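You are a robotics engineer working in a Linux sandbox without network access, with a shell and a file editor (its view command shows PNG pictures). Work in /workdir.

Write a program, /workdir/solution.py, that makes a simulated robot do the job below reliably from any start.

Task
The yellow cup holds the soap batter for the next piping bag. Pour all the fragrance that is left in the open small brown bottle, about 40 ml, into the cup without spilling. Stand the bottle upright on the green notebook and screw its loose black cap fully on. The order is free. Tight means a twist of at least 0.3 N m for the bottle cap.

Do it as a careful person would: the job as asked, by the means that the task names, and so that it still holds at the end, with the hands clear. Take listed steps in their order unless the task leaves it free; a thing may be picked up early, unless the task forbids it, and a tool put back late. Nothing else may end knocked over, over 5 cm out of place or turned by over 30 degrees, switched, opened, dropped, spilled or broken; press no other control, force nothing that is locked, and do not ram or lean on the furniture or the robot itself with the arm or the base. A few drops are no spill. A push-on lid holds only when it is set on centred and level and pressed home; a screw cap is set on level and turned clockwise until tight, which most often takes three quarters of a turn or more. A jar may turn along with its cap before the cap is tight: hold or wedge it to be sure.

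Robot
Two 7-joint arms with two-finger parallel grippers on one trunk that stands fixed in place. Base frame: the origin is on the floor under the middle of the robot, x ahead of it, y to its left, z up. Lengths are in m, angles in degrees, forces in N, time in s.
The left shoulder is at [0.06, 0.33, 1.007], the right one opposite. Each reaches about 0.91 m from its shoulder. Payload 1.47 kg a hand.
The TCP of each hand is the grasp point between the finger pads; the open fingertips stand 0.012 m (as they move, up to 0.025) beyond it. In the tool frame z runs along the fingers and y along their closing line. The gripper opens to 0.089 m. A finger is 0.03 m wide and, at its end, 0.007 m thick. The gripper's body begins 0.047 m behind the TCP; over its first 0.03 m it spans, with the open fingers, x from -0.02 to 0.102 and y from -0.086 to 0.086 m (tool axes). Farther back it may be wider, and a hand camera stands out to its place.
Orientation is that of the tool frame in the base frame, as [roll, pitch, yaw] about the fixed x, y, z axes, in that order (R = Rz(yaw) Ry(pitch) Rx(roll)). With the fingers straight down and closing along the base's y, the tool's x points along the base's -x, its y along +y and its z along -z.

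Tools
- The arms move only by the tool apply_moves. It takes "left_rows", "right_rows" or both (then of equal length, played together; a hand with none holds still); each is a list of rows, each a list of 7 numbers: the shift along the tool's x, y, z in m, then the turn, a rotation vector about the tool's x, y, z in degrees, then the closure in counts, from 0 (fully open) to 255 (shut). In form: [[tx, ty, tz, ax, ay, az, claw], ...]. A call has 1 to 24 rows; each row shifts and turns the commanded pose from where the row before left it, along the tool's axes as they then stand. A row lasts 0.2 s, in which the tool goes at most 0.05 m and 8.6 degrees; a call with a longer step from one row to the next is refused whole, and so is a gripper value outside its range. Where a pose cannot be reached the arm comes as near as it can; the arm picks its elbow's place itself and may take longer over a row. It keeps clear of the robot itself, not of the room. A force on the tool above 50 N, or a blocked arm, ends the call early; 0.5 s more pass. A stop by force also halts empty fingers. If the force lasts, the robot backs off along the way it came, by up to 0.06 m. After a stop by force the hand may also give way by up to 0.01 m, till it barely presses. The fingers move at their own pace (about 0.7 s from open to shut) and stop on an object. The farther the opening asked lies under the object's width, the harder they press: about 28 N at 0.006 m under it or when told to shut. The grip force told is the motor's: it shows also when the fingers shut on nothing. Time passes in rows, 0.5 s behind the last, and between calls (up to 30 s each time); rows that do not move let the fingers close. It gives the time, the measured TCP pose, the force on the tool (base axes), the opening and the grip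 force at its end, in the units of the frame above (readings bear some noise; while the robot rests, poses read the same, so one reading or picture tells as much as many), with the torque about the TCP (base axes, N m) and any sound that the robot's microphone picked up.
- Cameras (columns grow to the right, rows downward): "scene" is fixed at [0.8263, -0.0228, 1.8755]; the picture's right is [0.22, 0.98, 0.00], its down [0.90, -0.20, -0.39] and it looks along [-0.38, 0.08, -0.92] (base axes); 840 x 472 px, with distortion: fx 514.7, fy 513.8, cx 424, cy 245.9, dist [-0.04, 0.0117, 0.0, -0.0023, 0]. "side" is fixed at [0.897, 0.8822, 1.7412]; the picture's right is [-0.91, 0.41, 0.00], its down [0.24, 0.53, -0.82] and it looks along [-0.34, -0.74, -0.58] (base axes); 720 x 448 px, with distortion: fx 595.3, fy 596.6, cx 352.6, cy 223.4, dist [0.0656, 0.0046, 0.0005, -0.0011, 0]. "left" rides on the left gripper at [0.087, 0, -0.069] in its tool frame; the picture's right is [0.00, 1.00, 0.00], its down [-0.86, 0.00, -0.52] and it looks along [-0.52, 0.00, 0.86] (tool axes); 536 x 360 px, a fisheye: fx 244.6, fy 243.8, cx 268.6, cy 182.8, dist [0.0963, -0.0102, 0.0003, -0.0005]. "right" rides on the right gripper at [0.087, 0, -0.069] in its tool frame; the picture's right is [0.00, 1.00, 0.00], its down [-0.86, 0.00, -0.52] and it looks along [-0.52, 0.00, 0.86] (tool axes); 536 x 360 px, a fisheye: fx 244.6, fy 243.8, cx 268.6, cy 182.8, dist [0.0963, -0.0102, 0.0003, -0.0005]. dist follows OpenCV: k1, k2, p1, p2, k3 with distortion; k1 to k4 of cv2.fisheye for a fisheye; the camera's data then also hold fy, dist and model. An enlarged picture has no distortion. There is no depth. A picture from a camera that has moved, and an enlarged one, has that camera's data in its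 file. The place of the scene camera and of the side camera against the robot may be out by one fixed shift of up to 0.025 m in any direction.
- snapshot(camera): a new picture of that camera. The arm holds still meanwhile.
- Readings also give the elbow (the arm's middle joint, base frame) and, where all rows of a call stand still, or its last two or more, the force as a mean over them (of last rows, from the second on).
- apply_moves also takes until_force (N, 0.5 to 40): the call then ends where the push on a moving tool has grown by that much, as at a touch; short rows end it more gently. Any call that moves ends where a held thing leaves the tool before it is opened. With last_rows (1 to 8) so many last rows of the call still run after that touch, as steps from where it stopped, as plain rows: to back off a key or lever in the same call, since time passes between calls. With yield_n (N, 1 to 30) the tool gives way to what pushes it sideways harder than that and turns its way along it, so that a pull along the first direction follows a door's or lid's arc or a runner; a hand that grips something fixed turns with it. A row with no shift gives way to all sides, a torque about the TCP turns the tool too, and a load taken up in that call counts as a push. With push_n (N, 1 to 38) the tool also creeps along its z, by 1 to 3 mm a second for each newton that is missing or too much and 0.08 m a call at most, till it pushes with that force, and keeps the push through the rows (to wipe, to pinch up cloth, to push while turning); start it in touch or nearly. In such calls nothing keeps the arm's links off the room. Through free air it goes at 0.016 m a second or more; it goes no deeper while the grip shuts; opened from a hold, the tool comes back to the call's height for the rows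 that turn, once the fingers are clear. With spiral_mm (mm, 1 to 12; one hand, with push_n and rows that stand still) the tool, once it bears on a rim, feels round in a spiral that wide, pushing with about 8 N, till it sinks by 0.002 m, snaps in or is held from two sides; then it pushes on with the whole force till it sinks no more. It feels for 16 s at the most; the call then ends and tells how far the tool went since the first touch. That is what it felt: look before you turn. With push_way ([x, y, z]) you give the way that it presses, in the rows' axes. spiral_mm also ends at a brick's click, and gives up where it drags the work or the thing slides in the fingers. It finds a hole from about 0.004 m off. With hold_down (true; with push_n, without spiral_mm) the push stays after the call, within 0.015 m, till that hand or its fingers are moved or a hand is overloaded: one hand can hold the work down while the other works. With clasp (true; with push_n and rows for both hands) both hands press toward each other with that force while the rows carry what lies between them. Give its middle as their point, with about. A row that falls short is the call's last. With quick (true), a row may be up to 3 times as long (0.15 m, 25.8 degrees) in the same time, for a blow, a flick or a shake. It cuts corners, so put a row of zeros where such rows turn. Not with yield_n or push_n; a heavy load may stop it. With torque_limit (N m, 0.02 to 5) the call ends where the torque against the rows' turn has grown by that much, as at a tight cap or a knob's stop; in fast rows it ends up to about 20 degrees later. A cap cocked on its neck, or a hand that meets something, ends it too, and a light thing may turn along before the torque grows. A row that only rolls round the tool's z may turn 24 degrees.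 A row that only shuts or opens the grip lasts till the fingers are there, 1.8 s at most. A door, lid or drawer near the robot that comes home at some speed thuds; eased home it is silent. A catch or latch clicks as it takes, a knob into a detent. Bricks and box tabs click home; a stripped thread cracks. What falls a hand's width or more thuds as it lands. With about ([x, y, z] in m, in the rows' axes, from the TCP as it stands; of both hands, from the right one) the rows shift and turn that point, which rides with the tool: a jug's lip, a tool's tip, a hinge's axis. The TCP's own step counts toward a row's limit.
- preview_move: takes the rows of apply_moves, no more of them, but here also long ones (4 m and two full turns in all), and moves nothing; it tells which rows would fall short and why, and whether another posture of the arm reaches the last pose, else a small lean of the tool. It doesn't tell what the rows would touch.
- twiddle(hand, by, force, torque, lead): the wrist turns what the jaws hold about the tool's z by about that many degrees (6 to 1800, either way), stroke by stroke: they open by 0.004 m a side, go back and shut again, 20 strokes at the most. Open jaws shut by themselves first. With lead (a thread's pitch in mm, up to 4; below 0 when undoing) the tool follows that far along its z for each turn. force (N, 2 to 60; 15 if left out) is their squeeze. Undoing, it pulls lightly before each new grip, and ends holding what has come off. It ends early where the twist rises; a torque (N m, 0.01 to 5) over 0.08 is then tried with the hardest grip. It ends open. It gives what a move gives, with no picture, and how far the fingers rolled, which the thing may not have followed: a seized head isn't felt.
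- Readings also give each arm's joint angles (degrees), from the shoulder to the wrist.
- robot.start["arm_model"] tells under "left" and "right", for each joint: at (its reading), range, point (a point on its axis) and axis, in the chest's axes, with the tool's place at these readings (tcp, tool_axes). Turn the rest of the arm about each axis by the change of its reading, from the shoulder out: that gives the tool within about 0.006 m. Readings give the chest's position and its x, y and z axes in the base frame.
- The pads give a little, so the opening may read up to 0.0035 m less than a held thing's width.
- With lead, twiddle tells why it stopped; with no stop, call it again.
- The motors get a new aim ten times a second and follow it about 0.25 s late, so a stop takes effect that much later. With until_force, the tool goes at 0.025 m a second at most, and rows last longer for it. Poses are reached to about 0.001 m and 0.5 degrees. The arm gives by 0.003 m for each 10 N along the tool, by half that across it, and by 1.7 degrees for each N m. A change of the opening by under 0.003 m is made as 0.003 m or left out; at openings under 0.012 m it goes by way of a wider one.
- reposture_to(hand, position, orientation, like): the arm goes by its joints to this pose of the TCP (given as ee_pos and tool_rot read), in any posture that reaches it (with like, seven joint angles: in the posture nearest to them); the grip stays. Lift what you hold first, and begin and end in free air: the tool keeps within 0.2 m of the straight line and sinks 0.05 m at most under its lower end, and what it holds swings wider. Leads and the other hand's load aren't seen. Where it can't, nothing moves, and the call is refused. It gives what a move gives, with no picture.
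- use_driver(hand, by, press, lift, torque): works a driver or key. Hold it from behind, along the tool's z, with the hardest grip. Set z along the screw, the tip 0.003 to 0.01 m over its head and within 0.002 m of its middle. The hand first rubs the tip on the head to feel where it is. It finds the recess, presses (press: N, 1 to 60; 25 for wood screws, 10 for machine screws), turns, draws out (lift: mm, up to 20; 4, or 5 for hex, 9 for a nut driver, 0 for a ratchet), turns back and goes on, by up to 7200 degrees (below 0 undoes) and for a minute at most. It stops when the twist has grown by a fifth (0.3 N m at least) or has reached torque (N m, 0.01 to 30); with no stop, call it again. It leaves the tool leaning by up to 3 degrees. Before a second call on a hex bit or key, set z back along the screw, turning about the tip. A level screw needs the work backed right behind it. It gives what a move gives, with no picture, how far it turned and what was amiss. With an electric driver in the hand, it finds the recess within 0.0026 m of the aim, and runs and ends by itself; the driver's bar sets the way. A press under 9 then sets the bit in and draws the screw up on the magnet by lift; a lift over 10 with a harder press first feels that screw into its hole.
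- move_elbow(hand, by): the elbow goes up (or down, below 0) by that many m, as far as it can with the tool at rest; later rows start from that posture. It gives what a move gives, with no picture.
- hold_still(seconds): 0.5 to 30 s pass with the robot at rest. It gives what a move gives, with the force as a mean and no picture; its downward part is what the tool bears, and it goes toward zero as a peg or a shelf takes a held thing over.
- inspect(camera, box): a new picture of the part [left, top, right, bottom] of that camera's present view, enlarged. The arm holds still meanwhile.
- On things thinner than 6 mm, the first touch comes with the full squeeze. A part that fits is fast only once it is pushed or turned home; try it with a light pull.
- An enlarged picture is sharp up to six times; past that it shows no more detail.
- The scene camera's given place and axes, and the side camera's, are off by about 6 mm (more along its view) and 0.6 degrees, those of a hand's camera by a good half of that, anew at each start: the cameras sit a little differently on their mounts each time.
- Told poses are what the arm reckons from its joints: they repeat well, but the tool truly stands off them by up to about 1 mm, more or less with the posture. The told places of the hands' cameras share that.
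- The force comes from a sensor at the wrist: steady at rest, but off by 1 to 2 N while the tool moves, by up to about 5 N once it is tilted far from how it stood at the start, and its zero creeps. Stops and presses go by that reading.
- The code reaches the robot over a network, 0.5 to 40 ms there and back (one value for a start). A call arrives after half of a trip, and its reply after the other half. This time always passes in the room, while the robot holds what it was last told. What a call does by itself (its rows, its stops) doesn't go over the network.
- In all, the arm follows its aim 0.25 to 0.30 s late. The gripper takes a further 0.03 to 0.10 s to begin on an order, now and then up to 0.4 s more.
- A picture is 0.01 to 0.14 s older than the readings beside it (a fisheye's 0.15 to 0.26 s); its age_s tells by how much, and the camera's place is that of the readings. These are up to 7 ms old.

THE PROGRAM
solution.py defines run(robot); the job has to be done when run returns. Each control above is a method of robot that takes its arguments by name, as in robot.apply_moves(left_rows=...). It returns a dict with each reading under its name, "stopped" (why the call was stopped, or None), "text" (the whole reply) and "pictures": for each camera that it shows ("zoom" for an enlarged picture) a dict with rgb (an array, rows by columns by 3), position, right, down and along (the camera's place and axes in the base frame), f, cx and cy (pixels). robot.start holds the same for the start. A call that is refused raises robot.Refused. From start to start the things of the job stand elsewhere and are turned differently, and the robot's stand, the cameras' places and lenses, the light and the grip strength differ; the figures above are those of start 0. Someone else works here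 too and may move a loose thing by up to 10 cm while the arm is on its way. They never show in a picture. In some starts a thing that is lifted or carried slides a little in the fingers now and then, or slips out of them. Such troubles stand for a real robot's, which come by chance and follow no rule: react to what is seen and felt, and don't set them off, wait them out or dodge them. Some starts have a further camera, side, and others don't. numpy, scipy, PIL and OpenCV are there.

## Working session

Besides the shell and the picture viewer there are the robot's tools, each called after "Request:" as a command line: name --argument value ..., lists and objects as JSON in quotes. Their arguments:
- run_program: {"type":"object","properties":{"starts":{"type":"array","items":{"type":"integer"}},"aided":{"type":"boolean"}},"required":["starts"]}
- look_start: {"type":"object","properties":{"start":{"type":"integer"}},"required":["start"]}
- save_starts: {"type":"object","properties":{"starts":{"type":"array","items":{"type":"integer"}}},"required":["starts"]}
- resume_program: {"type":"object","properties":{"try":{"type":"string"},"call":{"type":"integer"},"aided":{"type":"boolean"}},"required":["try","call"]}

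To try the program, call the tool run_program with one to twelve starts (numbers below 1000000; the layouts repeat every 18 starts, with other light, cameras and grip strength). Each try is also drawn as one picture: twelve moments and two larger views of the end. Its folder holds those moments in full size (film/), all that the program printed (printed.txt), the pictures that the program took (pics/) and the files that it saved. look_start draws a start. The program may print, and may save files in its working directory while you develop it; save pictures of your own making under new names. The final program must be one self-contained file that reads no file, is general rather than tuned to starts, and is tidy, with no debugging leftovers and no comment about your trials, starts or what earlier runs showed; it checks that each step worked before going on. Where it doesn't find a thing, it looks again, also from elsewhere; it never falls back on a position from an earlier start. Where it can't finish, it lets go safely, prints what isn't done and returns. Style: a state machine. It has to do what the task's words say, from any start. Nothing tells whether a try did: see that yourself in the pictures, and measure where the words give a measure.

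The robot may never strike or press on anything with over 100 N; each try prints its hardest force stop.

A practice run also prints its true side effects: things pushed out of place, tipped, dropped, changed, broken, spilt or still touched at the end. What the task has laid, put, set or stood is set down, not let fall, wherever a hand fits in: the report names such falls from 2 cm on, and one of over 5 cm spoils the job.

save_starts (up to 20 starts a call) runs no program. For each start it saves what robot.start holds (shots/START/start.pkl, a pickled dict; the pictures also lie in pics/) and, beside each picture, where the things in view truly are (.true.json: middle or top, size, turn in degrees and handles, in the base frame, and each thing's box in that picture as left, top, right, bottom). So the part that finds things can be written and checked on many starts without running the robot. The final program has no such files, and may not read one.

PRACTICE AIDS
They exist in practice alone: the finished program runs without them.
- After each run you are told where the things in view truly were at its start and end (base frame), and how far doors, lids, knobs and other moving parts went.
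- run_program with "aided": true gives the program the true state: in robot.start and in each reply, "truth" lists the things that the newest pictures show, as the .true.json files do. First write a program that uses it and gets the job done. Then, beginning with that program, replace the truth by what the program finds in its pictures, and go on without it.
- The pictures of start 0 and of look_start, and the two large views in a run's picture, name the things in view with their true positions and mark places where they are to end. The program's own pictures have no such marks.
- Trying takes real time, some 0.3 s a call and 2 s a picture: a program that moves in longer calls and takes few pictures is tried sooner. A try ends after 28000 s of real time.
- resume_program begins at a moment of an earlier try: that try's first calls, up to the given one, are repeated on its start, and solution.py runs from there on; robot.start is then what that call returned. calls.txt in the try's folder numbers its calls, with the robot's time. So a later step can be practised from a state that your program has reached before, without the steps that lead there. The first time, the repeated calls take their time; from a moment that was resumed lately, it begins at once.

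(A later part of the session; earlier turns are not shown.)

View /workdir/m0.png

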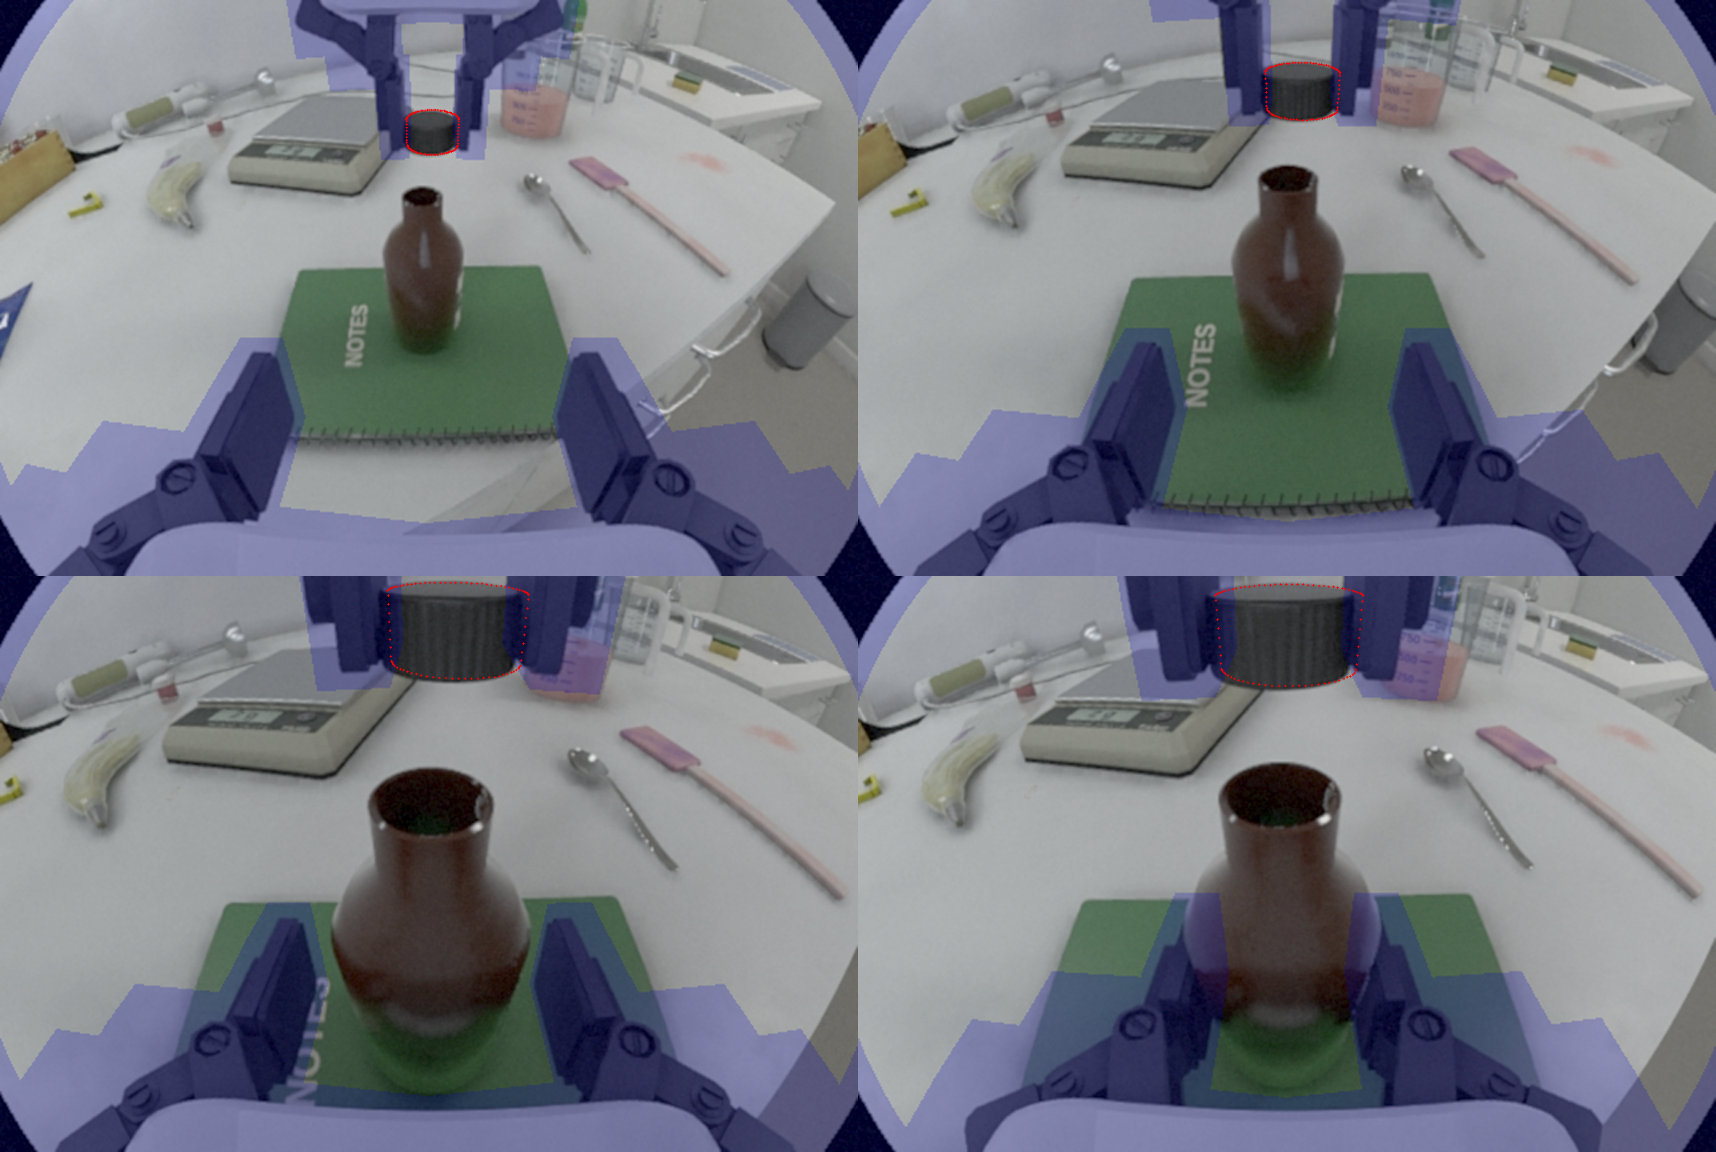

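```bash
cd /workdir; ls; wc -l src/*; cat src/a_geometry.py src/b_vision.py
```

```text
dev
m0.png
m1.png
m2.png
pics
runs
shots
solution.py
src
src_v1
start0
summ.py
   85 src/a_geometry.py
  328 src/b_vision.py
  245 src/c_arm.py
  122 src/d_bench.py
  603 src/e_job.py
 1383 total
"""Pour the fragrance into the yellow cup, screw the bottle's cap on and stand the bottle on the notebook.

The left hand takes the bottle from the side, pours, stands it on the notebook and holds it there while
the right hand screws the cap on from above. The job is a state machine (class Job); after a step that
finds it has not worked, the hands let go, the arms are parked and the things are looked for anew.
Lengths are in m, angles in degrees, and places in the base frame unless a name says "tool".
"""
from collections import namedtuple

import cv2
import numpy as np
from scipy import ndimage
from scipy.sparse import coo_matrix
from scipy.sparse.csgraph import dijkstra
from scipy.spatial.transform import Rotation

# ---------------------------------------------------------------------------------------------- geometry

UP = np.array([0.0, 0.0, 1.0])
Pose = namedtuple("Pose", "place axes")


class Setback(Exception):
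    """A step did not work out; the text says what was seen or felt."""


def unit(vectors):
    return vectors / np.maximum(np.linalg.norm(vectors, axis=-1, keepdims=True), 1e-12)


def turn(vector):
    """Rotation matrix of a rotation vector."""
    return Rotation.from_rotvec(np.asarray(vector, float), degrees=True).as_matrix()


def turn_between(first, second):
    """Rotation vector, in the axes of first, that takes first to second."""
    return Rotation.from_matrix(first.T @ second).as_rotvec(degrees=True)


def heading(yaw):
    return np.array([np.cos(np.radians(yaw)), np.sin(np.radians(yaw)), 0.0])


def bearing(vector):
    return float(np.degrees(np.arctan2(vector[1], vector[0])))


def apart(first, second):
    """Distance seen from above."""
    return float(np.hypot(first[0] - second[0], first[1] - second[1]))


def from_segment(points, start, end):
    """Distance of the points from a segment, seen from above."""
    points, way = points[..., :2] - start[:2], (end - start)[:2]
    share = np.clip(points @ way / max(way @ way, 1e-9), 0, 1)
    return np.linalg.norm(points - share[..., None] * way, axis=-1)


def lean(axis):
    """Angle of a unit vector from the vertical."""
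    return float(np.degrees(np.arccos(np.clip(axis[2], -1, 1))))


def tool_axes(yaw, pitch):
    """Fingers pointing along yaw and down by pitch, camera on top (at pitch 90: on the side of yaw)."""
    return turn(yaw * UP) @ turn([0, pitch, 0]) @ np.array([[0.0, 0, 1], [0, -1, 0], [1, 0, 0]])


def shifted(pose, shift):
    return Pose(pose.place + shift, pose.axes)


def steps_along(poses, step, step_turn):
    """The poses after the first, with more put in so that no step is longer than given."""
    way = []
    for start, end in zip(poses, poses[1:]):
        shift, twist = end.place - start.place, turn_between(start.axes, end.axes)
        count = int(np.ceil(max(np.linalg.norm(shift) / step, np.linalg.norm(twist) / step_turn, 1e-6)))
        way += [Pose(start.place + shift * i / count, start.axes @ turn(twist * i / count))
                for i in range(1, count + 1)]
    return way


# ------------------------------------------------------------------------------------------------ vision

def fingertip(width):
    """How far the fingertips stand beyond the TCP at this opening."""
    return np.sqrt(0.055 ** 2 - (width / 2 - 0.009) ** 2) - 0.030


class View:
    """A picture with its camera; shift is the known error of the camera's told place."""

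    def __init__(self, picture, shift):
        self.rgb = np.asarray(picture["rgb"], np.float32)
        self.eye = np.asarray(picture["position"], float) + shift
        self.axes = unit(np.array([picture["right"], picture["down"], picture["along"]], float))
        self.focal = np.array([picture["f"], picture.get("fy", picture["f"])])
        self.middle = np.array([picture["cx"], picture["cy"]])
        self.fisheye = picture.get("model") == "fisheye"
        self.dist = np.zeros(5) if picture.get("dist") is None else np.asarray(picture["dist"], float)
        self.hidden = np.zeros(self.rgb.shape[:2], np.uint8)
        if self.fisheye:
            rows, columns = np.indices(self.hidden.shape)
            self.hidden[np.hypot(columns - self.middle[0], rows - self.middle[1]) > 1.18 * self.focal[0]] = 1
        # Colours as shares of the counter's white, which takes out brightness and colour cast.
        some = self.rgb[::4, ::4].reshape(-1, 3)
        grey = some.mean(axis=1)
        low, high = np.percentile(grey, [72, 92])
        white = np.median(some[(grey >= low) & (grey <= high)], axis=0)
        self.colour = cv2.GaussianBlur(self.rgb, (0, 0), 0.8) / np.maximum(white, 1)
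        self.brightness = self.colour.max(axis=2)
        self.unyellow = 0.7 + self.colour @ np.float32([-0.5, -0.5, 1])

    def project(self, points):
        local = (points - self.eye) @ self.axes.T
        if self.fisheye:
            angle = np.arctan2(np.linalg.norm(local[..., :2], axis=-1, keepdims=True), local[..., 2:])
            flat = unit(local[..., :2]) * angle * np.polyval([*self.dist[3::-1], 1], angle ** 2)
        else:
            k1, k2, p1, p2, k3 = self.dist
            flat = np.clip(local[..., :2] / np.maximum(local[..., 2:], 1e-6), -1.5, 1.5)
            square = (flat ** 2).sum(axis=-1, keepdims=True)
            flat = (flat * np.polyval([k3, k2, k1, 1], square) + square * [p2, p1]
                    + 2 * flat * (flat @ [p2, p1])[..., None])
        return self.middle + self.focal * flat

    def onto_level(self, pixels, height):
        """Where the rays through these pixels meet a level plane."""
        undistort = cv2.fisheye.undistortPoints if self.fisheye else cv2.undistortPoints
        flat = undistort(((pixels - self.middle) / self.focal).reshape(-1, 1, 2), np.eye(3), self.dist)
        rays = np.c_[flat.reshape(-1, 2), np.ones(len(flat))] @ self.axes
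        return self.eye + rays * (height - self.eye[2]) / np.minimum(rays[:, 2:], -1e-3)

    def sample(self, image, pixels, outside=0.0):
        grid = pixels.astype(np.float32)
        return cv2.remap(image, grid[..., 0], grid[..., 1], cv2.INTER_LINEAR, borderValue=(outside,) * 4)

    def shows(self, points):
        if len(points) == 0:
            return np.zeros(0, bool)
        return self.sample(self.hidden, self.project(points)[None], outside=1)[0] == 0

    def hide_gripper(self, pose, width):
        """Mark what a gripper's fingers and palm cover in this picture."""
        tip, inner = fingertip(width), width / 2 - 0.0012
        boxes = [((-0.0175, 0.0175), (inner, inner + 0.014), (tip - 0.045, tip + 0.002)),
                 ((-0.021, 0.021), (inner + 0.004, inner + 0.036), (-0.06, tip - 0.038)),
                 ((-0.021, 0.021), (0.03, inner + 0.05), (-0.08, tip - 0.055)),
                 ((-0.03, 0.026), (0.0, 0.056), (-0.075, -0.045))]
        for box in boxes:
            corners = np.array(np.meshgrid(*[np.linspace(*span, 4) for span in box])).reshape(3, -1).T
            for side in (1, -1):
                pixels = self.project(pose.place + corners * [1, side, 1] @ pose.axes.T)
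                cv2.fillConvexPoly(self.hidden, cv2.convexHull(np.round(pixels).astype(np.int32)), 1)

    def hide_balls(self, balls):
        """Mark what these balls (rows of middle and radius) cover in this picture."""
        for ball, pixel in zip(balls, self.project(balls[:, :3])):
            depth = (ball[:3] - self.eye) @ self.axes[2]
            if depth > ball[3]:
                cv2.circle(self.hidden, np.round(pixel).astype(int).tolist(), int(ball[3] * self.focal[0] / depth), 1, -1)

    def edges(self, image, points, normals, reach):
        """Search along the normals of an outline for steps from low (inside) to high.

        Returns the steps' offsets in pixels, their weights (0 where there is none) and pixels per m.
        """
        pixels = self.project(points)
        way = (self.project(points + 1e-4 * normals) - pixels) / 1e-4
        offsets = np.arange(-np.ceil(reach) - 1.5, np.ceil(reach) + 2, 0.5)
        line = pixels[:, None] + unit(way)[:, None] * offsets[:, None]
        values = self.sample(image, line)
        rise = (values[:, 4:] - values[:, :-4]) / (np.abs(values[:, :-4]) + 0.25)
        rise[self.sample(self.hidden, line[:, 2:-2], outside=1) > 0] = 0
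        offsets, rows = offsets[2:-2], np.arange(len(points))
        near = np.argmax(rise[:, 1:-1] * np.exp(-0.3 * (offsets[1:-1] / reach) ** 2), axis=1) + 1
        slope = values[:, 4:] - values[:, :-4]
        for _ in range(2):
            near = np.clip(near + (slope[rows, near + 1] > slope[rows, near]), 1, len(offsets) - 2)
        before, peak, after = (slope[rows, near + i] for i in (-1, 0, 1))
        found = offsets[near] + 0.25 * (after - before) / np.maximum(2 * peak - before - after, 1e-6)
        weights = np.clip((rise[rows, near] - 0.06) / 0.12, 0, 1) * (peak >= np.maximum(before, after))
        return np.where(weights > 0, found, 0), weights, np.linalg.norm(way, axis=1)


def settle(equations, offsets, weights, prior, tolerance):
    """Robust least squares: the change that explains the offsets (pixels), each row of prior a (row, aim)."""
    change, trust = np.zeros(equations.shape[1]), weights
    for _ in range(4):
        rows = np.vstack([equations * trust[:, None], prior[0]])
        change = np.linalg.lstsq(rows, np.r_[offsets * trust, prior[1]], rcond=None)[0]
        trust = weights / (1 + ((offsets - equations @ change) / tolerance) ** 2)
    return change


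# Silhouette edges of one finger: start, end and outward side, in tool axes from the pad's tip.
FINGER_EDGES = np.array([[[0.012, 0, -0.0012], [-0.012, 0, -0.0012], [0, -1, 1]],
                         [[-0.0155, 0, -0.004], [-0.0155, 0, -0.034], [-1, -1, 0]],
                         [[0.015, 0.002, -0.0023], [0.015, 0.006, -0.0023], [1, 0, 1]],
                         [[0.015, 0.0067, -0.002], [0.015, 0.0067, -0.012], [1, 1, 0]],
                         [[0.015, 0.0076, -0.018], [0.015, 0.0076, -0.033], [1, 1, 0]]])


def mount_error(picture, pose, width):
    """Shift of a hand camera (tool axes) that puts the open fingers where it shows them, and the match."""
    edges = np.vstack([(FINGER_EDGES + np.outer([1, 1, 0], [0, width / 2, fingertip(width)])) * [1, side, 1]
                       for side in (1, -1)]) @ pose.axes.T
    start, end, outward = np.repeat(edges, 10, axis=0).transpose(1, 0, 2)
    points = pose.place + start + (end - start) * np.tile(np.linspace(0, 1, 10), len(edges))[:, None]
    view, results = View(picture, 0.0), []
    told = view.eye
    for shift in np.vstack([np.zeros(3), 0.005 * np.eye(3), -0.005 * np.eye(3)]):
        for reach in (12, 8, 5, 3, 2):
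            view.eye = told + pose.axes @ shift
            normals = unit(np.cross(end - start, points - view.eye))
            normals *= np.sign((normals * outward).sum(axis=1, keepdims=True))
            offsets, weights, scale = view.edges(view.brightness, points, normals, reach)
            shift = shift + settle(-normals @ pose.axes * scale[:, None], offsets, weights,
                                   (100 * np.eye(3), -100 * shift), reach / 3)
        results.append((shift, np.mean(weights / (1 + offsets ** 2))))
    return max(results, key=lambda result: result[1])


Find = namedtuple("Find", "foot axis match seen")


class Round:
    """A round thing, given by its profile: (radius, height) from the foot's rim to the top's.

    Below the height clear_from it mirrors the counter, so its outline counts only above that.
    """

    def __init__(self, name, tint, profile, clear_from):
        self.name, self.tint, self.clear_from = name, tint, clear_from
        self.profile = np.array(profile, float)
        self.radius, self.height = self.profile.max(axis=0)
        along = unit(np.diff(np.vstack([[0, 0], self.profile, [0, self.height]]), axis=0))
        self.faces = np.c_[along[:, 1], -along[:, 0]]

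    def outline(self, foot, axis, eye):
        """Points of the silhouette seen from eye, their outward normals and the length each stands for."""
        level = (eye - foot) @ axis
        toward = eye - foot - level * axis
        distance = max(np.linalg.norm(toward), 1e-6)
        angles, ones = np.radians(np.arange(2.5, 360, 5)), np.ones(72)
        found = []    # rows of: angle, radius, height, normal (out, up), extent (round, out, up)
        for (radius, height), below, above in zip(self.profile, self.faces, self.faces[1:]):
            if above[1] > below[1]:
                ray = np.c_[radius - distance * np.cos(angles), ones * (height - level)]
                first, second = ray @ below, ray @ above
                normal = unit(np.outer(np.abs(second), below) + np.outer(np.abs(first), above))
                rows = np.c_[angles, np.outer(ones, [radius, height]), normal, np.outer(ones, [radius / 11.5, 0, 0])]
                found.append(rows[first * second < 0])
        for start, end, face in zip(self.profile, self.profile[1:], self.faces[1:]):
            count = int(np.ceil(np.linalg.norm(end - start) / 0.002))
            spots = start + np.outer((np.arange(count) + 0.5) / count, end - start)
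            cosine = (spots[:, 0] + face[1] / face[0] * (spots[:, 1] - level)) / distance
            for side in (1, -1):
                rows = np.c_[side * np.arccos(np.clip(cosine, -1, 1)), spots,
                             np.tile([*face, 0, *(end - start) / count], (count, 1))]
                found.append(rows[np.abs(cosine) < 1])
        table = np.vstack(found)
        out = np.c_[np.cos(table[:, 0]), np.sin(table[:, 0]), np.zeros(len(table))]
        points, normals, extents = (out * table[:, [i]] + UP * table[:, [i + 1]] for i in (1, 3, 6))
        rays = unit(points - [distance, 0, level])
        lengths = np.linalg.norm(np.cross(extents + np.cross(UP, out) * table[:, [5]], rays), axis=1)
        probes = (points + 0.0006 * normals)[:, None] + rays[:, None] * np.linspace(-0.12, 0.12, 49)[:, None]
        bound = np.interp(probes[..., 2], self.profile[:, 1], self.profile[:, 0], left=-1, right=-1)
        keep = (np.hypot(probes[..., 0], probes[..., 1]) > bound).all(axis=1) & (points[:, 2] >= self.clear_from)
        frame = np.array([unit(toward), np.cross(axis, unit(toward)), axis])
        return foot + points[keep] @ frame, normals[keep] @ frame, lengths[keep]

    def fit(self, views, foot, axis, freedom, slack):
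        """Move the outline onto the edges in the views, from a place that is right to within slack.

        Each row of freedom is a shift and a turn that the thing may have made, by its likely size.
        """
        total = np.zeros(len(freedom))
        for share in (1, 0.7, 0.4, 0.2, 0, 0):
            pivot, parts, whole = foot + axis * self.height / 2, [], 0.0
            for view in views:
                points, normals, lengths = self.outline(foot, axis, view.eye)
                shown, whole = view.shows(points), whole + lengths.sum()
                if shown.any():
                    points, normals, lengths = points[shown], normals[shown], lengths[shown]
                    reach = np.clip(share * slack * view.focal[0] / np.linalg.norm(pivot - view.eye), 2, 25)
                    image = view.unyellow if self.tint == "yellow" else view.brightness
                    offsets, weights, scale = view.edges(image, points, normals, reach)
                    motion = np.c_[normals, np.cross(points - pivot, normals)] @ freedom.T
                    parts.append(np.c_[offsets, weights, lengths, motion * scale[:, None]])
            if not parts:
                return Find(foot, axis, 0.0, 0.0)
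            table = np.vstack(parts)
            offsets, weights, lengths = table[:, :3].T
            change = settle(table[:, 3:], offsets, weights * np.sqrt(lengths / 0.002),
                            (np.eye(len(total)), -total), max(0.8, reach / 3))
            total, motion = total + change, change @ freedom
            axis = turn(np.degrees(motion[3:])) @ axis
            foot = pivot + motion[:3] - axis * self.height / 2
        match = np.average(weights * (np.abs(offsets) < 1.3), weights=lengths)
        return Find(foot, axis, float(match), float(lengths.sum() / whole))

    def covers(self, view, foot, places, floor, margin):
        """Which of the places at the height floor this thing, standing at foot, covers in the view."""
        ends = view.onto_level(view.project(np.array([foot, foot + self.height * UP])), floor)
        return from_segment(places, *ends) < self.radius + margin

    def in_sight(self, view, foot):
        return view.shows(self.outline(foot, UP, view.eye)[0]).all()

    def has_tint(self, view, find):
        """Whether the picture has this thing's colour just inside the outline of a find."""
        points, normals, lengths = self.outline(find.foot, find.axis, view.eye)
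        shown = view.shows(points) & view.shows(points - 0.005 * normals)
        if not shown.any():
            return False
        colours = view.sample(view.colour, view.project(points - 0.005 * normals)[None, shown])[0]
        if self.tint == "yellow":
            return np.average(is_yellow(colours), weights=lengths[shown]) > 0.35
        colour = np.median(colours, axis=0)
        return is_dark(colour) and (self.tint == "brown") == (colour[0] > 1.1 * colour[1:].mean())

    def near(self, view, foot, slack=0.012):
        """The thing standing within slack of foot, or None."""
        freedom = np.eye(3, 6) * [[0.03], [0.03], [0.01 * self.height]]
        find = self.fit([view], foot, UP, freedom, slack)
        for angle in range(0, 360, 60):
            if 0.15 < find.match < 0.8:
                other = self.fit([view], foot + 0.8 * slack * heading(angle), UP, freedom, slack / 2)
                find = max(find, other, key=lambda find: find.match * np.sqrt(find.seen))
        good = find.match > 0.55 and find.seen > 0.45 and apart(find.foot, foot) < 3 * slack
        return find._replace(foot=np.r_[find.foot[:2], foot[2]]) if good and self.has_tint(view, find) else None

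    def in_grip(self, view, pose, foot, axis, slides):
        """The thing between the pads of the tool at pose, tried from foot and after each of the slides."""
        across, closing, along = pose.axes.T
        freedom = np.array([[*0.012 * across, 0, 0, 0], [*0.012 * along, 0, 0, 0], [*0.001 * closing, 0, 0, 0],
                            [0, 0, 0, *0.03 * closing]])
        best = self.fit([view], foot, axis, freedom, 0.004)
        for slide in slides if best.match < 0.85 else []:
            other = self.fit([view], foot + slide, axis, freedom, 0.006)
            best = max(best, other, key=lambda find: find.match * np.sqrt(find.seen))
        return best if best.match > 0.6 and best.seen > 0.2 else None

    def search(self, view, floor, possible):
        """The best find of the thing standing at the height floor, at a possible place, or None."""
        mask = (view.unyellow < 0.57 if self.tint == "yellow" else is_dark(view.colour)) & (view.hidden == 0)
        mask = cv2.morphologyEx(mask.astype(np.uint8), cv2.MORPH_CLOSE, np.ones((3, 3), np.uint8))
        finds = []
        for contour in cv2.findContours(mask, cv2.RETR_EXTERNAL, cv2.CHAIN_APPROX_NONE)[0]:
            moments = cv2.moments(contour)
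            if moments["m00"] < 20:
                continue
            blob = cv2.drawContours(np.zeros_like(mask), [contour], 0, 1, cv2.FILLED)
            depth = cv2.distanceTransform(blob, cv2.DIST_L2, 5)
            pixels = np.array([[moments["m10"] / moments["m00"], moments["m01"] / moments["m00"]],
                               cv2.minMaxLoc(depth)[3]])
            for middle in view.onto_level(pixels, floor + self.height / 2):
                size = depth.max() * np.linalg.norm(middle - view.eye) / view.focal[0]
                if possible(middle) and 0.45 < size / self.radius < 1.8:
                    finds.append(self.near(view, np.r_[middle[:2], floor], 0.015))
        finds = [find for find in finds if find and possible(find.foot)]
        return max(finds, key=lambda find: find.match * find.seen, default=None)


def is_dark(colour):
    red, green, blue = np.moveaxis(colour, -1, 0)
    return (colour.max(axis=-1) < 0.55) & (blue - red < 0.08) & (green - red < 0.05) & (green - blue < 0.1)


def is_yellow(colour):
    red, green, blue = np.moveaxis(colour, -1, 0)
    return (blue < 0.55 * green) & (green > 0.2) & (green > 0.68 * red) & (green < 1.05 * red)


def is_green(colour):
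    red, green, blue = np.moveaxis(colour, -1, 0)
    return (green > 1.2 * red + 0.02) & (green > 1.15 * blue + 0.02)


BODY = [(0.0238, 0), (0.0238, 0.074), (0.0199, 0.083), (0.0107, 0.0948)]
BOTTLE = Round("bottle", "brown", BODY + [(0.0107, 0.111)], 0.05)
CAPPED = Round("bottle", "brown", BODY + [(0.0107, 0.0988), (0.0144, 0.099), (0.0144, 0.114)], 0.05)
CAP = Round("cap", "black", [(0.0144, 0), (0.0144, 0.015)], -0.001)
CUP = Round("cup", "yellow", [(0.033, 0), (0.0388, 0.118)], 0.03)
NOTEBOOK_SIZE, NOTEBOOK_HEIGHT = (0.155, 0.21), 0.013
Notebook = namedtuple("Notebook", "middle corners")


def shows_cup(view, foot):
    """Whether the view has the cup's wall or its batter, not the counter, all over where its opening should be."""
    ring = np.array([foot + CUP.height * UP + 0.8 * CUP.radius * heading(angle) for angle in range(0, 360, 10)])
    shown = view.shows(ring)
    red, _, blue = view.sample(view.colour, view.project(ring)[None])[0, shown].T
    return shown.sum() > 8 and np.mean(blue < 0.8 * red) > 0.85


def find_notebook(view, floor):
    """The green rectangle of the notebook's size, or None."""
    mask = (is_green(view.colour) & (view.hidden == 0)).astype(np.uint8)
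    mask = cv2.morphologyEx(mask, cv2.MORPH_OPEN, np.ones((3, 3), np.uint8))
    for contour in cv2.findContours(mask, cv2.RETR_EXTERNAL, cv2.CHAIN_APPROX_NONE)[0]:
        if len(contour) > 40:
            rim = view.onto_level(contour[:, 0].astype(float), floor + NOTEBOOK_HEIGHT)[:, :2].astype(np.float32)
            box = cv2.minAreaRect(rim)
            if np.allclose(sorted(box[1]), NOTEBOOK_SIZE, rtol=0.15):
                return Notebook(np.array([*box[0], floor + NOTEBOOK_HEIGHT]), cv2.boxPoints(box))
    return None
```

```bash
cd /workdir; cat src/c_arm.py src/d_bench.py
```

```text
# -------------------------------------------------------------------------------------------------- arms

SIDE_POSTURE = [25, 10, 12, 115, -88, 55, 115]     # fingers near level, wrist high above the hand
DOWN_POSTURE = [38, 20, -8, 80, 3, 80, 25]         # fingers down, camera away from the robot
HAND_BALLS = np.array([[0, 0, -0.247, 0.04], [0, 0, -0.19, 0.04], [0, 0, -0.14, 0.04],
                       [0, 0.025, -0.10, 0.032], [0, -0.025, -0.10, 0.032],
                       [0, 0.03, -0.068, 0.024], [0, -0.03, -0.068, 0.024],
                       [0.093, 0, -0.08, 0.022], [0.06, 0, -0.10, 0.015],
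                       [-0.046, 0, -0.095, 0.019], [-0.046, 0, -0.115, 0.019]])
FINGER_BALLS = np.array([[0, 0.028, -0.08, 0.017], [0, 0.016, -0.052, 0.018], [0.007, 0.004, -0.03, 0.011],
                         [-0.007, 0.004, -0.03, 0.011], [0.007, 0.003, -0.01, 0.01], [-0.007, 0.003, -0.01, 0.01]])
OPEN = 0.089
Load = namedtuple("Load", "thing foot axis")    # what a hand holds, in its tool frame


def hand_balls(pose, width):
    """Balls (rows of middle and radius) that together enclose a hand."""
    finger = FINGER_BALLS + [0, width / 2, fingertip(width), 0]
    balls = np.vstack([HAND_BALLS, finger, finger * [1, -1, 1, 1]])
    return np.c_[pose.place + balls[:, :3] @ pose.axes.T, balls[:, 3]]


def gap_between(balls, others):
    distances = np.linalg.norm(balls[:, None, :3] - others[:, :3], axis=2)
    return np.min(distances - balls[:, 3:] - others[:, 3])


class Link:
    """The robot, with its latest readings."""

    def __init__(self, robot):
        self.robot, self.readings = robot, robot.start

    def call(self, name, **arguments):
        try:
            reply = getattr(self.robot, name)(**arguments)
        except self.robot.Refused as refusal:
            raise Setback(f"{name} was refused: {refusal}") from refusal
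        if "left_ee_pos" in reply:
            self.readings = reply
        return reply

    def picture(self, camera):
        return self.call("snapshot", camera=camera)["pictures"][camera]


class Chain:
    """An arm's joints, to foresee which postures a way leads through."""

    def __init__(self, start, hand):
        model = start["arm_model"][hand]
        chest, chest_axes = np.array(start["chest position"]), np.array(start["chest axes"]).T
        self.rest = np.array(model["at"], float)
        self.limits = np.array(model["range"], float) + [14, -14]
        self.points = np.array(model["point"]) @ chest_axes.T + chest
        self.axes = unit(np.array(model["axis"]) @ chest_axes.T)
        self.tool = Pose(chest_axes @ model["tcp"] + chest, chest_axes @ np.array(model["tool_axes"]).T)
        self.cross = np.array([np.cross(np.eye(3), axis) for axis in self.axes])

    def forward(self, joints):
        """The tool's pose, and a point on each joint's axis with that axis."""
        angles = np.radians(joints - self.rest)[:, None, None]
        turns = np.eye(3) + np.sin(angles) * self.cross + (1 - np.cos(angles)) * (self.cross @ self.cross)
        rotation, shift, points, axes = np.eye(3), np.zeros(3), np.empty((7, 3)), np.empty((7, 3))
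        for i in range(7):
            points[i], axes[i] = rotation @ self.points[i] + shift, rotation @ self.axes[i]
            rotation = rotation @ turns[i]
            shift = points[i] - rotation @ self.points[i]
        return Pose(rotation @ self.tool.place + shift, rotation @ self.tool.axes), points, axes

    def solve(self, pose, joints, rounds=40):
        """The posture near joints that reaches pose well within the joints' ranges, or None."""
        joints = np.array(joints, float)
        for _ in range(rounds):
            now, points, axes = self.forward(joints)
            miss = np.r_[pose.place - now.place, 0.3 * now.axes @ np.radians(turn_between(now.axes, pose.axes))]
            if np.linalg.norm(miss) < 1e-3:
                return joints if np.all((joints > self.limits[:, 0]) & (joints < self.limits[:, 1])) else None
            jacobian = np.vstack([np.cross(axes, now.place - points).T, 0.3 * axes.T])
            change = np.degrees(jacobian.T @ np.linalg.solve(jacobian @ jacobian.T + 1e-4 * np.eye(6), miss))
            joints = joints + change * min(1, 20 / np.abs(change).max())
        return None

    def balls(self, joints, width):
        """Balls that together enclose arm and hand."""
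        pose, points, axes = self.forward(joints)
        shoulder, elbow, wrist = points[[0, 3, 4]]
        links = [[*start + (end - start) * share, 0.06]
                 for start, end in ((shoulder, elbow), (elbow, wrist)) for share in (0, 0.25, 0.5, 0.75)]
        links += [[*wrist + axes[5] * reach, 0.05] for reach in (-0.05, 0, 0.05)]
        return np.vstack([links, hand_balls(pose, width)])


class Arm:
    """One arm with its gripper and its camera."""

    def __init__(self, link, hand):
        self.link, self.hand, self.side = link, hand, 1 if hand == "left" else -1
        self.chain = Chain(link.readings, hand)
        self.aim, self.claw, self.load = self.pose, 0, None
        self.mount, self.mount_match = np.zeros(3), 0.0

    def reading(self, name):
        return np.array(self.link.readings[f"{self.hand}_{name}"], float)

    @property
    def pose(self):
        return Pose(self.reading("ee_pos"), Rotation.from_euler("xyz", self.reading("tool_rot"), degrees=True).as_matrix())

    @property
    def joints(self):
        return self.reading("joint angles")

    @property
    def width(self):
        return float(self.reading("gripper_width"))

    @property
    def yaw(self):
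        return bearing(np.cross(UP, self.aim.axes[:, 1]))

    def reach(self, places):
        """Distance of the places from the shoulder, seen from above."""
        return np.linalg.norm(places[..., :2] - self.chain.points[0, :2], axis=-1)

    def outward(self, place):
        """Bearing of the place from the shoulder."""
        return bearing(place - self.chain.points[0])

    def swung(self, pose, angle):
        """The pose turned about the vertical through the shoulder."""
        shoulder, rotation = self.chain.points[0], turn(angle * UP)
        return Pose(shoulder + rotation @ (pose.place - shoulder), rotation @ pose.axes)

    def play(self, poses, step, step_turn, **options):
        """Lead the tool through the poses; returns why it was stopped, or None."""
        way = steps_along([self.aim, *poses], step, step_turn)
        for first in range(0, len(way), 24):
            rows, aim = [], self.aim
            for pose in way[first:first + 24]:
                shift, twist = aim.axes.T @ (pose.place - aim.place), turn_between(aim.axes, pose.axes)
                rows.append([*shift.tolist(), *twist.tolist(), self.claw])
                aim = pose
            stopped = self.link.call("apply_moves", **{self.hand + "_rows": rows}, **options)["stopped"]
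            self.aim = self.pose if stopped else aim
            if stopped:
                return stopped
        return None

    def move(self, *poses, step=0.03, step_turn=7):
        """Go through the poses and make sure of the arrival."""
        stopped = self.play(poses, step, step_turn)
        if stopped:
            raise Setback(stopped)
        self.check_arrival(poses[-1])

    def check_arrival(self, goal):
        pose = self.pose
        if np.linalg.norm(pose.place - goal.place) > 0.008 or np.linalg.norm(turn_between(pose.axes, goal.axes)) > 4:
            self.aim = pose
            raise Setback(f"the {self.hand} hand fell short of its pose")

    def move_exactly(self, goal, step=0.01):
        """Go to the pose, then take out what the readings show to be left over."""
        self.move(goal, step=step)
        self.rest()
        pose = self.pose
        if np.linalg.norm(pose.place - goal.place) > 0.0007 or np.linalg.norm(turn_between(pose.axes, goal.axes)) > 0.5:
            self.aim = pose
            self.move(goal)

    def swing(self, goal, joints):
        """Go by the joints, through free air, to the pose in that posture."""
        angles = Rotation.from_matrix(goal.axes).as_euler("xyz", degrees=True)
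        stopped = self.link.call("reposture_to", hand=self.hand, position=goal.place.tolist(),
                                 orientation=angles.tolist(), like=joints.tolist())["stopped"]
        self.aim = self.pose if stopped else goal
        if stopped:
            raise Setback(stopped)
        self.check_arrival(goal)

    def feel_down(self, depth):
        """Go down until something is touched, by depth at most; tells whether it was."""
        stopped = self.play([shifted(self.aim, -depth * UP)], 0.002, 7, until_force=3)
        if stopped and "left the tool" in stopped:
            raise Setback(stopped)
        return bool(stopped)

    def open(self, width):
        self.load = None
        self.set_claw(max(0, round((OPEN - width) / OPEN * 255)))

    def set_claw(self, claw):
        self.claw = claw
        if self.link.call("apply_moves", **{self.hand + "_rows": [[0, 0, 0, 0, 0, 0, claw]]})["stopped"]:
            self.aim = self.pose

    def grasp(self, thing, foot):
        """Shut on the thing that stands at foot between the fingers."""
        self.set_claw(255)
        pose = self.pose
        self.load = Load(thing, pose.axes.T @ (foot - pose.place) * [1, 0, 1], pose.axes.T @ UP)
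        if not self.has_hold():
            self.load = None
            raise Setback(f"the {self.hand} fingers shut to {self.width:.3f} m, not on the {thing.name}")

    def has_hold(self):
        return self.load is not None and -0.005 < self.width - 2 * self.load.thing.radius < 0.003

    def held(self):
        """Foot and axis of the load in the base frame."""
        pose = self.pose
        return pose.place + pose.axes @ self.load.foot, pose.axes @ self.load.axis

    def carrying(self, foot, yaw):
        """The pose in which the load stands upright at foot."""
        axes = tool_axes(yaw, np.degrees(np.arctan2(-self.load.axis[2], self.load.axis[0])))
        return Pose(foot - axes @ self.load.foot, axes)

    def rest(self, seconds=0.5):
        self.link.call("hold_still", seconds=seconds)

    def mean(self, name, count):
        """Mean of a reading over so many short rests."""
        values = []
        for _ in range(count):
            self.rest()
            values.append(self.reading(name))
        return np.mean(values, axis=0)

    def look(self, picture=None):
        """The hand camera's view; its mount is checked against the fingers while they are open."""
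        if picture is None:
            self.rest()
            picture = self.link.picture(self.hand)
        pose = self.pose
        if self.width > 0.07 and self.mount_match < 0.9:
            mount, match = mount_error(picture, pose, self.width)
            if match > max(self.mount_match, 0.5):
                self.mount, self.mount_match = mount, match
        view = View(picture, pose.axes @ self.mount)
        view.hide_gripper(pose, self.width)
        return view


# ------------------------------------------------------------------------------------------- the counter

USUAL_COUNTER = 0.9    # height from which the counter's own is measured
CELL = 0.01
CELLS = np.stack(np.meshgrid(np.arange(0.25, 0.95, CELL), np.arange(-0.6, 0.65, CELL), indexing="ij"), axis=-1)
BESIDE_CUP = 0.105     # distance at which the bottle passes the cup


def within_work(place):
    return bool(np.all((place[:2] > CELLS[0, 0]) & (place[:2] < CELLS[-1, -1])))


def cell_of(place):
    index = np.round((np.asarray(place)[..., :2] - CELLS[0, 0]) / CELL).astype(int)
    return tuple(np.moveaxis(np.clip(index, 0, np.array(CELLS.shape[:2]) - 1), -1, 0))


class Bench:
    """What is known of the counter and of the things on it."""

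    def __init__(self):
        self.height = USUAL_COUNTER
        self.feet = {}    # by name, of the round things that stand on the counter
        self.notebook = self.edge = None
        self.charted = self.bare = np.zeros(CELLS.shape[:2], bool)

    def on_notebook(self, points, margin=0.0):
        """Which points lie over the notebook, grown by margin."""
        corners = self.notebook.corners
        sides = np.array([corners[1] - corners[0], corners[2] - corners[1]])
        along = np.abs((points[..., :2] - self.notebook.middle[:2]) @ unit(sides).T)
        return np.all(along < np.linalg.norm(sides, axis=1) / 2 + margin, axis=-1)

    def ground(self, points, margin=0.0):
        """Height of the counter, or of the notebook, under the points."""
        if self.notebook is None:
            return self.height
        return self.height + NOTEBOOK_HEIGHT * self.on_notebook(points, margin)

    def level(self, points):
        """At which points a thing would stand wholly on the notebook or wholly beside it."""
        return self.on_notebook(points, -0.03) | ~self.on_notebook(points, 0.035)

    def standing(self, place):
        return np.array([place[0], place[1], self.ground(place)])

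    def chart(self, views):
        """Note where the counter is bare, each place by the first view that shows it."""
        self.charted, bare = np.zeros((2, *CELLS.shape[:2]), bool)
        points = np.dstack([CELLS, np.full(bare.shape, self.height)])
        for view in views:
            pixels = view.project(points)
            colour = view.sample(view.colour, pixels)
            white = (colour.min(axis=2) > 0.62) & (np.ptp(colour, axis=2) < 0.12)
            for thing in (BOTTLE, CUP, CAP):
                if thing.name in self.feet:
                    white |= thing.covers(view, self.feet[thing.name], CELLS, self.height, 0.02)
            fresh = (view.sample(view.hidden, pixels, outside=1) == 0) & ~self.charted
            bare[fresh], self.charted[fresh] = white[fresh], True
        patches, _ = ndimage.label(~bare)
        specks = np.bincount(patches.ravel())[patches] < 10
        self.bare = ndimage.binary_opening(bare | specks, np.ones((3, 3)))
        # The front edge is where the bare places begin; what is white before it is the floor or the robot.
        self.edge = CELLS[np.argmax(self.bare.sum(axis=1) > 0.55 * self.charted.sum(axis=1) + 10), 0, 0]
        self.bare[CELLS[..., 0] < self.edge] = False

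    def charted_round(self, foot):
        return self.charted[np.linalg.norm(CELLS - foot[:2], axis=2) < BESIDE_CUP + 0.04].mean() > 0.97

    def room(self):
        """For each cell, its distance from the counter's edge and from whatever is in a low bottle's way."""
        free = self.bare | self.on_notebook(CELLS, 0.02)
        room = CELL * (cv2.distanceTransform(free.astype(np.uint8), cv2.DIST_L2, 5) - 0.5)
        room = np.minimum(room, CELLS[..., 0] - self.edge - 0.025)
        for name, radius in (("cap", 0.02), ("bottle", 0.07), ("cup", BESIDE_CUP - 0.04)):
            if name in self.feet:
                room = np.minimum(room, np.linalg.norm(CELLS - self.feet[name][:2], axis=2) - radius)
        return room

    def clearance(self, balls, feet):
        """Least distance of the balls from the standing things at feet, and from what lies flat."""
        middles, radii = balls[:, :3], balls[:, 3]
        tall, flat = 1.0, np.min(middles[:, 2] - radii - self.ground(middles, 0.02))
        for thing in (CAPPED, CUP, CAP):
            if thing.name in feet:
                offset = middles - feet[thing.name]
                outside = np.maximum([np.hypot(*offset[:, :2].T) - thing.radius, offset[:, 2] - thing.height], 0)
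                gap = np.min(np.hypot(*outside) - radii)
                tall, flat = (tall, min(flat, gap)) if thing is CAP else (min(tall, gap), flat)
        return tall, flat


class Routes:
    """The shortest ways for a bottle carried low from one place, clear of things and of the edge."""

    def __init__(self, bench, start):
        self.start, self.room = start[:2], bench.room()
        cup = bench.feet["cup"]
        # The hand follows behind the bottle, so the bottle cannot pass on the far side of the cup.
        shade = from_segment(CELLS, cup, cup + 0.4 * heading(35)) < 0.04
        self.cost = 1 + 1500 * np.maximum(0.04 - self.room, 0) + 50 * shade + 3 * ~bench.level(CELLS)
        index = np.arange(self.cost.size).reshape(self.cost.shape)
        pairs = [(index[1:], index[:-1], 1), (index[:, 1:], index[:, :-1], 1),
                 (index[1:, 1:], index[:-1, :-1], 2 ** 0.5), (index[1:, :-1], index[:-1, 1:], 2 ** 0.5)]
        first, second = (np.concatenate([pair[i].ravel() for pair in pairs]) for i in (0, 1))
        lengths = np.concatenate([np.full(pair[0].size, pair[2] * CELL) for pair in pairs])
        graph = coo_matrix((lengths * (self.cost.flat[first] + self.cost.flat[second]) / 2, (first, second)),
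                           shape=(index.size, index.size))
        total, self.before = dijkstra(graph, False, index[cell_of(start)], return_predecessors=True)
        self.total = total.reshape(index.shape)

    def to(self, goal):
        """Points of the way to goal, about one cell apart."""
        trail = [np.ravel_multi_index(cell_of(goal), self.total.shape)]
        while self.before[trail[-1]] >= 0:
            trail.append(self.before[trail[-1]])
        points = np.vstack([self.start, CELLS.reshape(-1, 2)[trail[-2:0:-1]], goal[:2]])
        for _ in range(4):
            points[1:-1] = (points[:-2] + 2 * points[1:-1] + points[2:]) / 4
        return points
```

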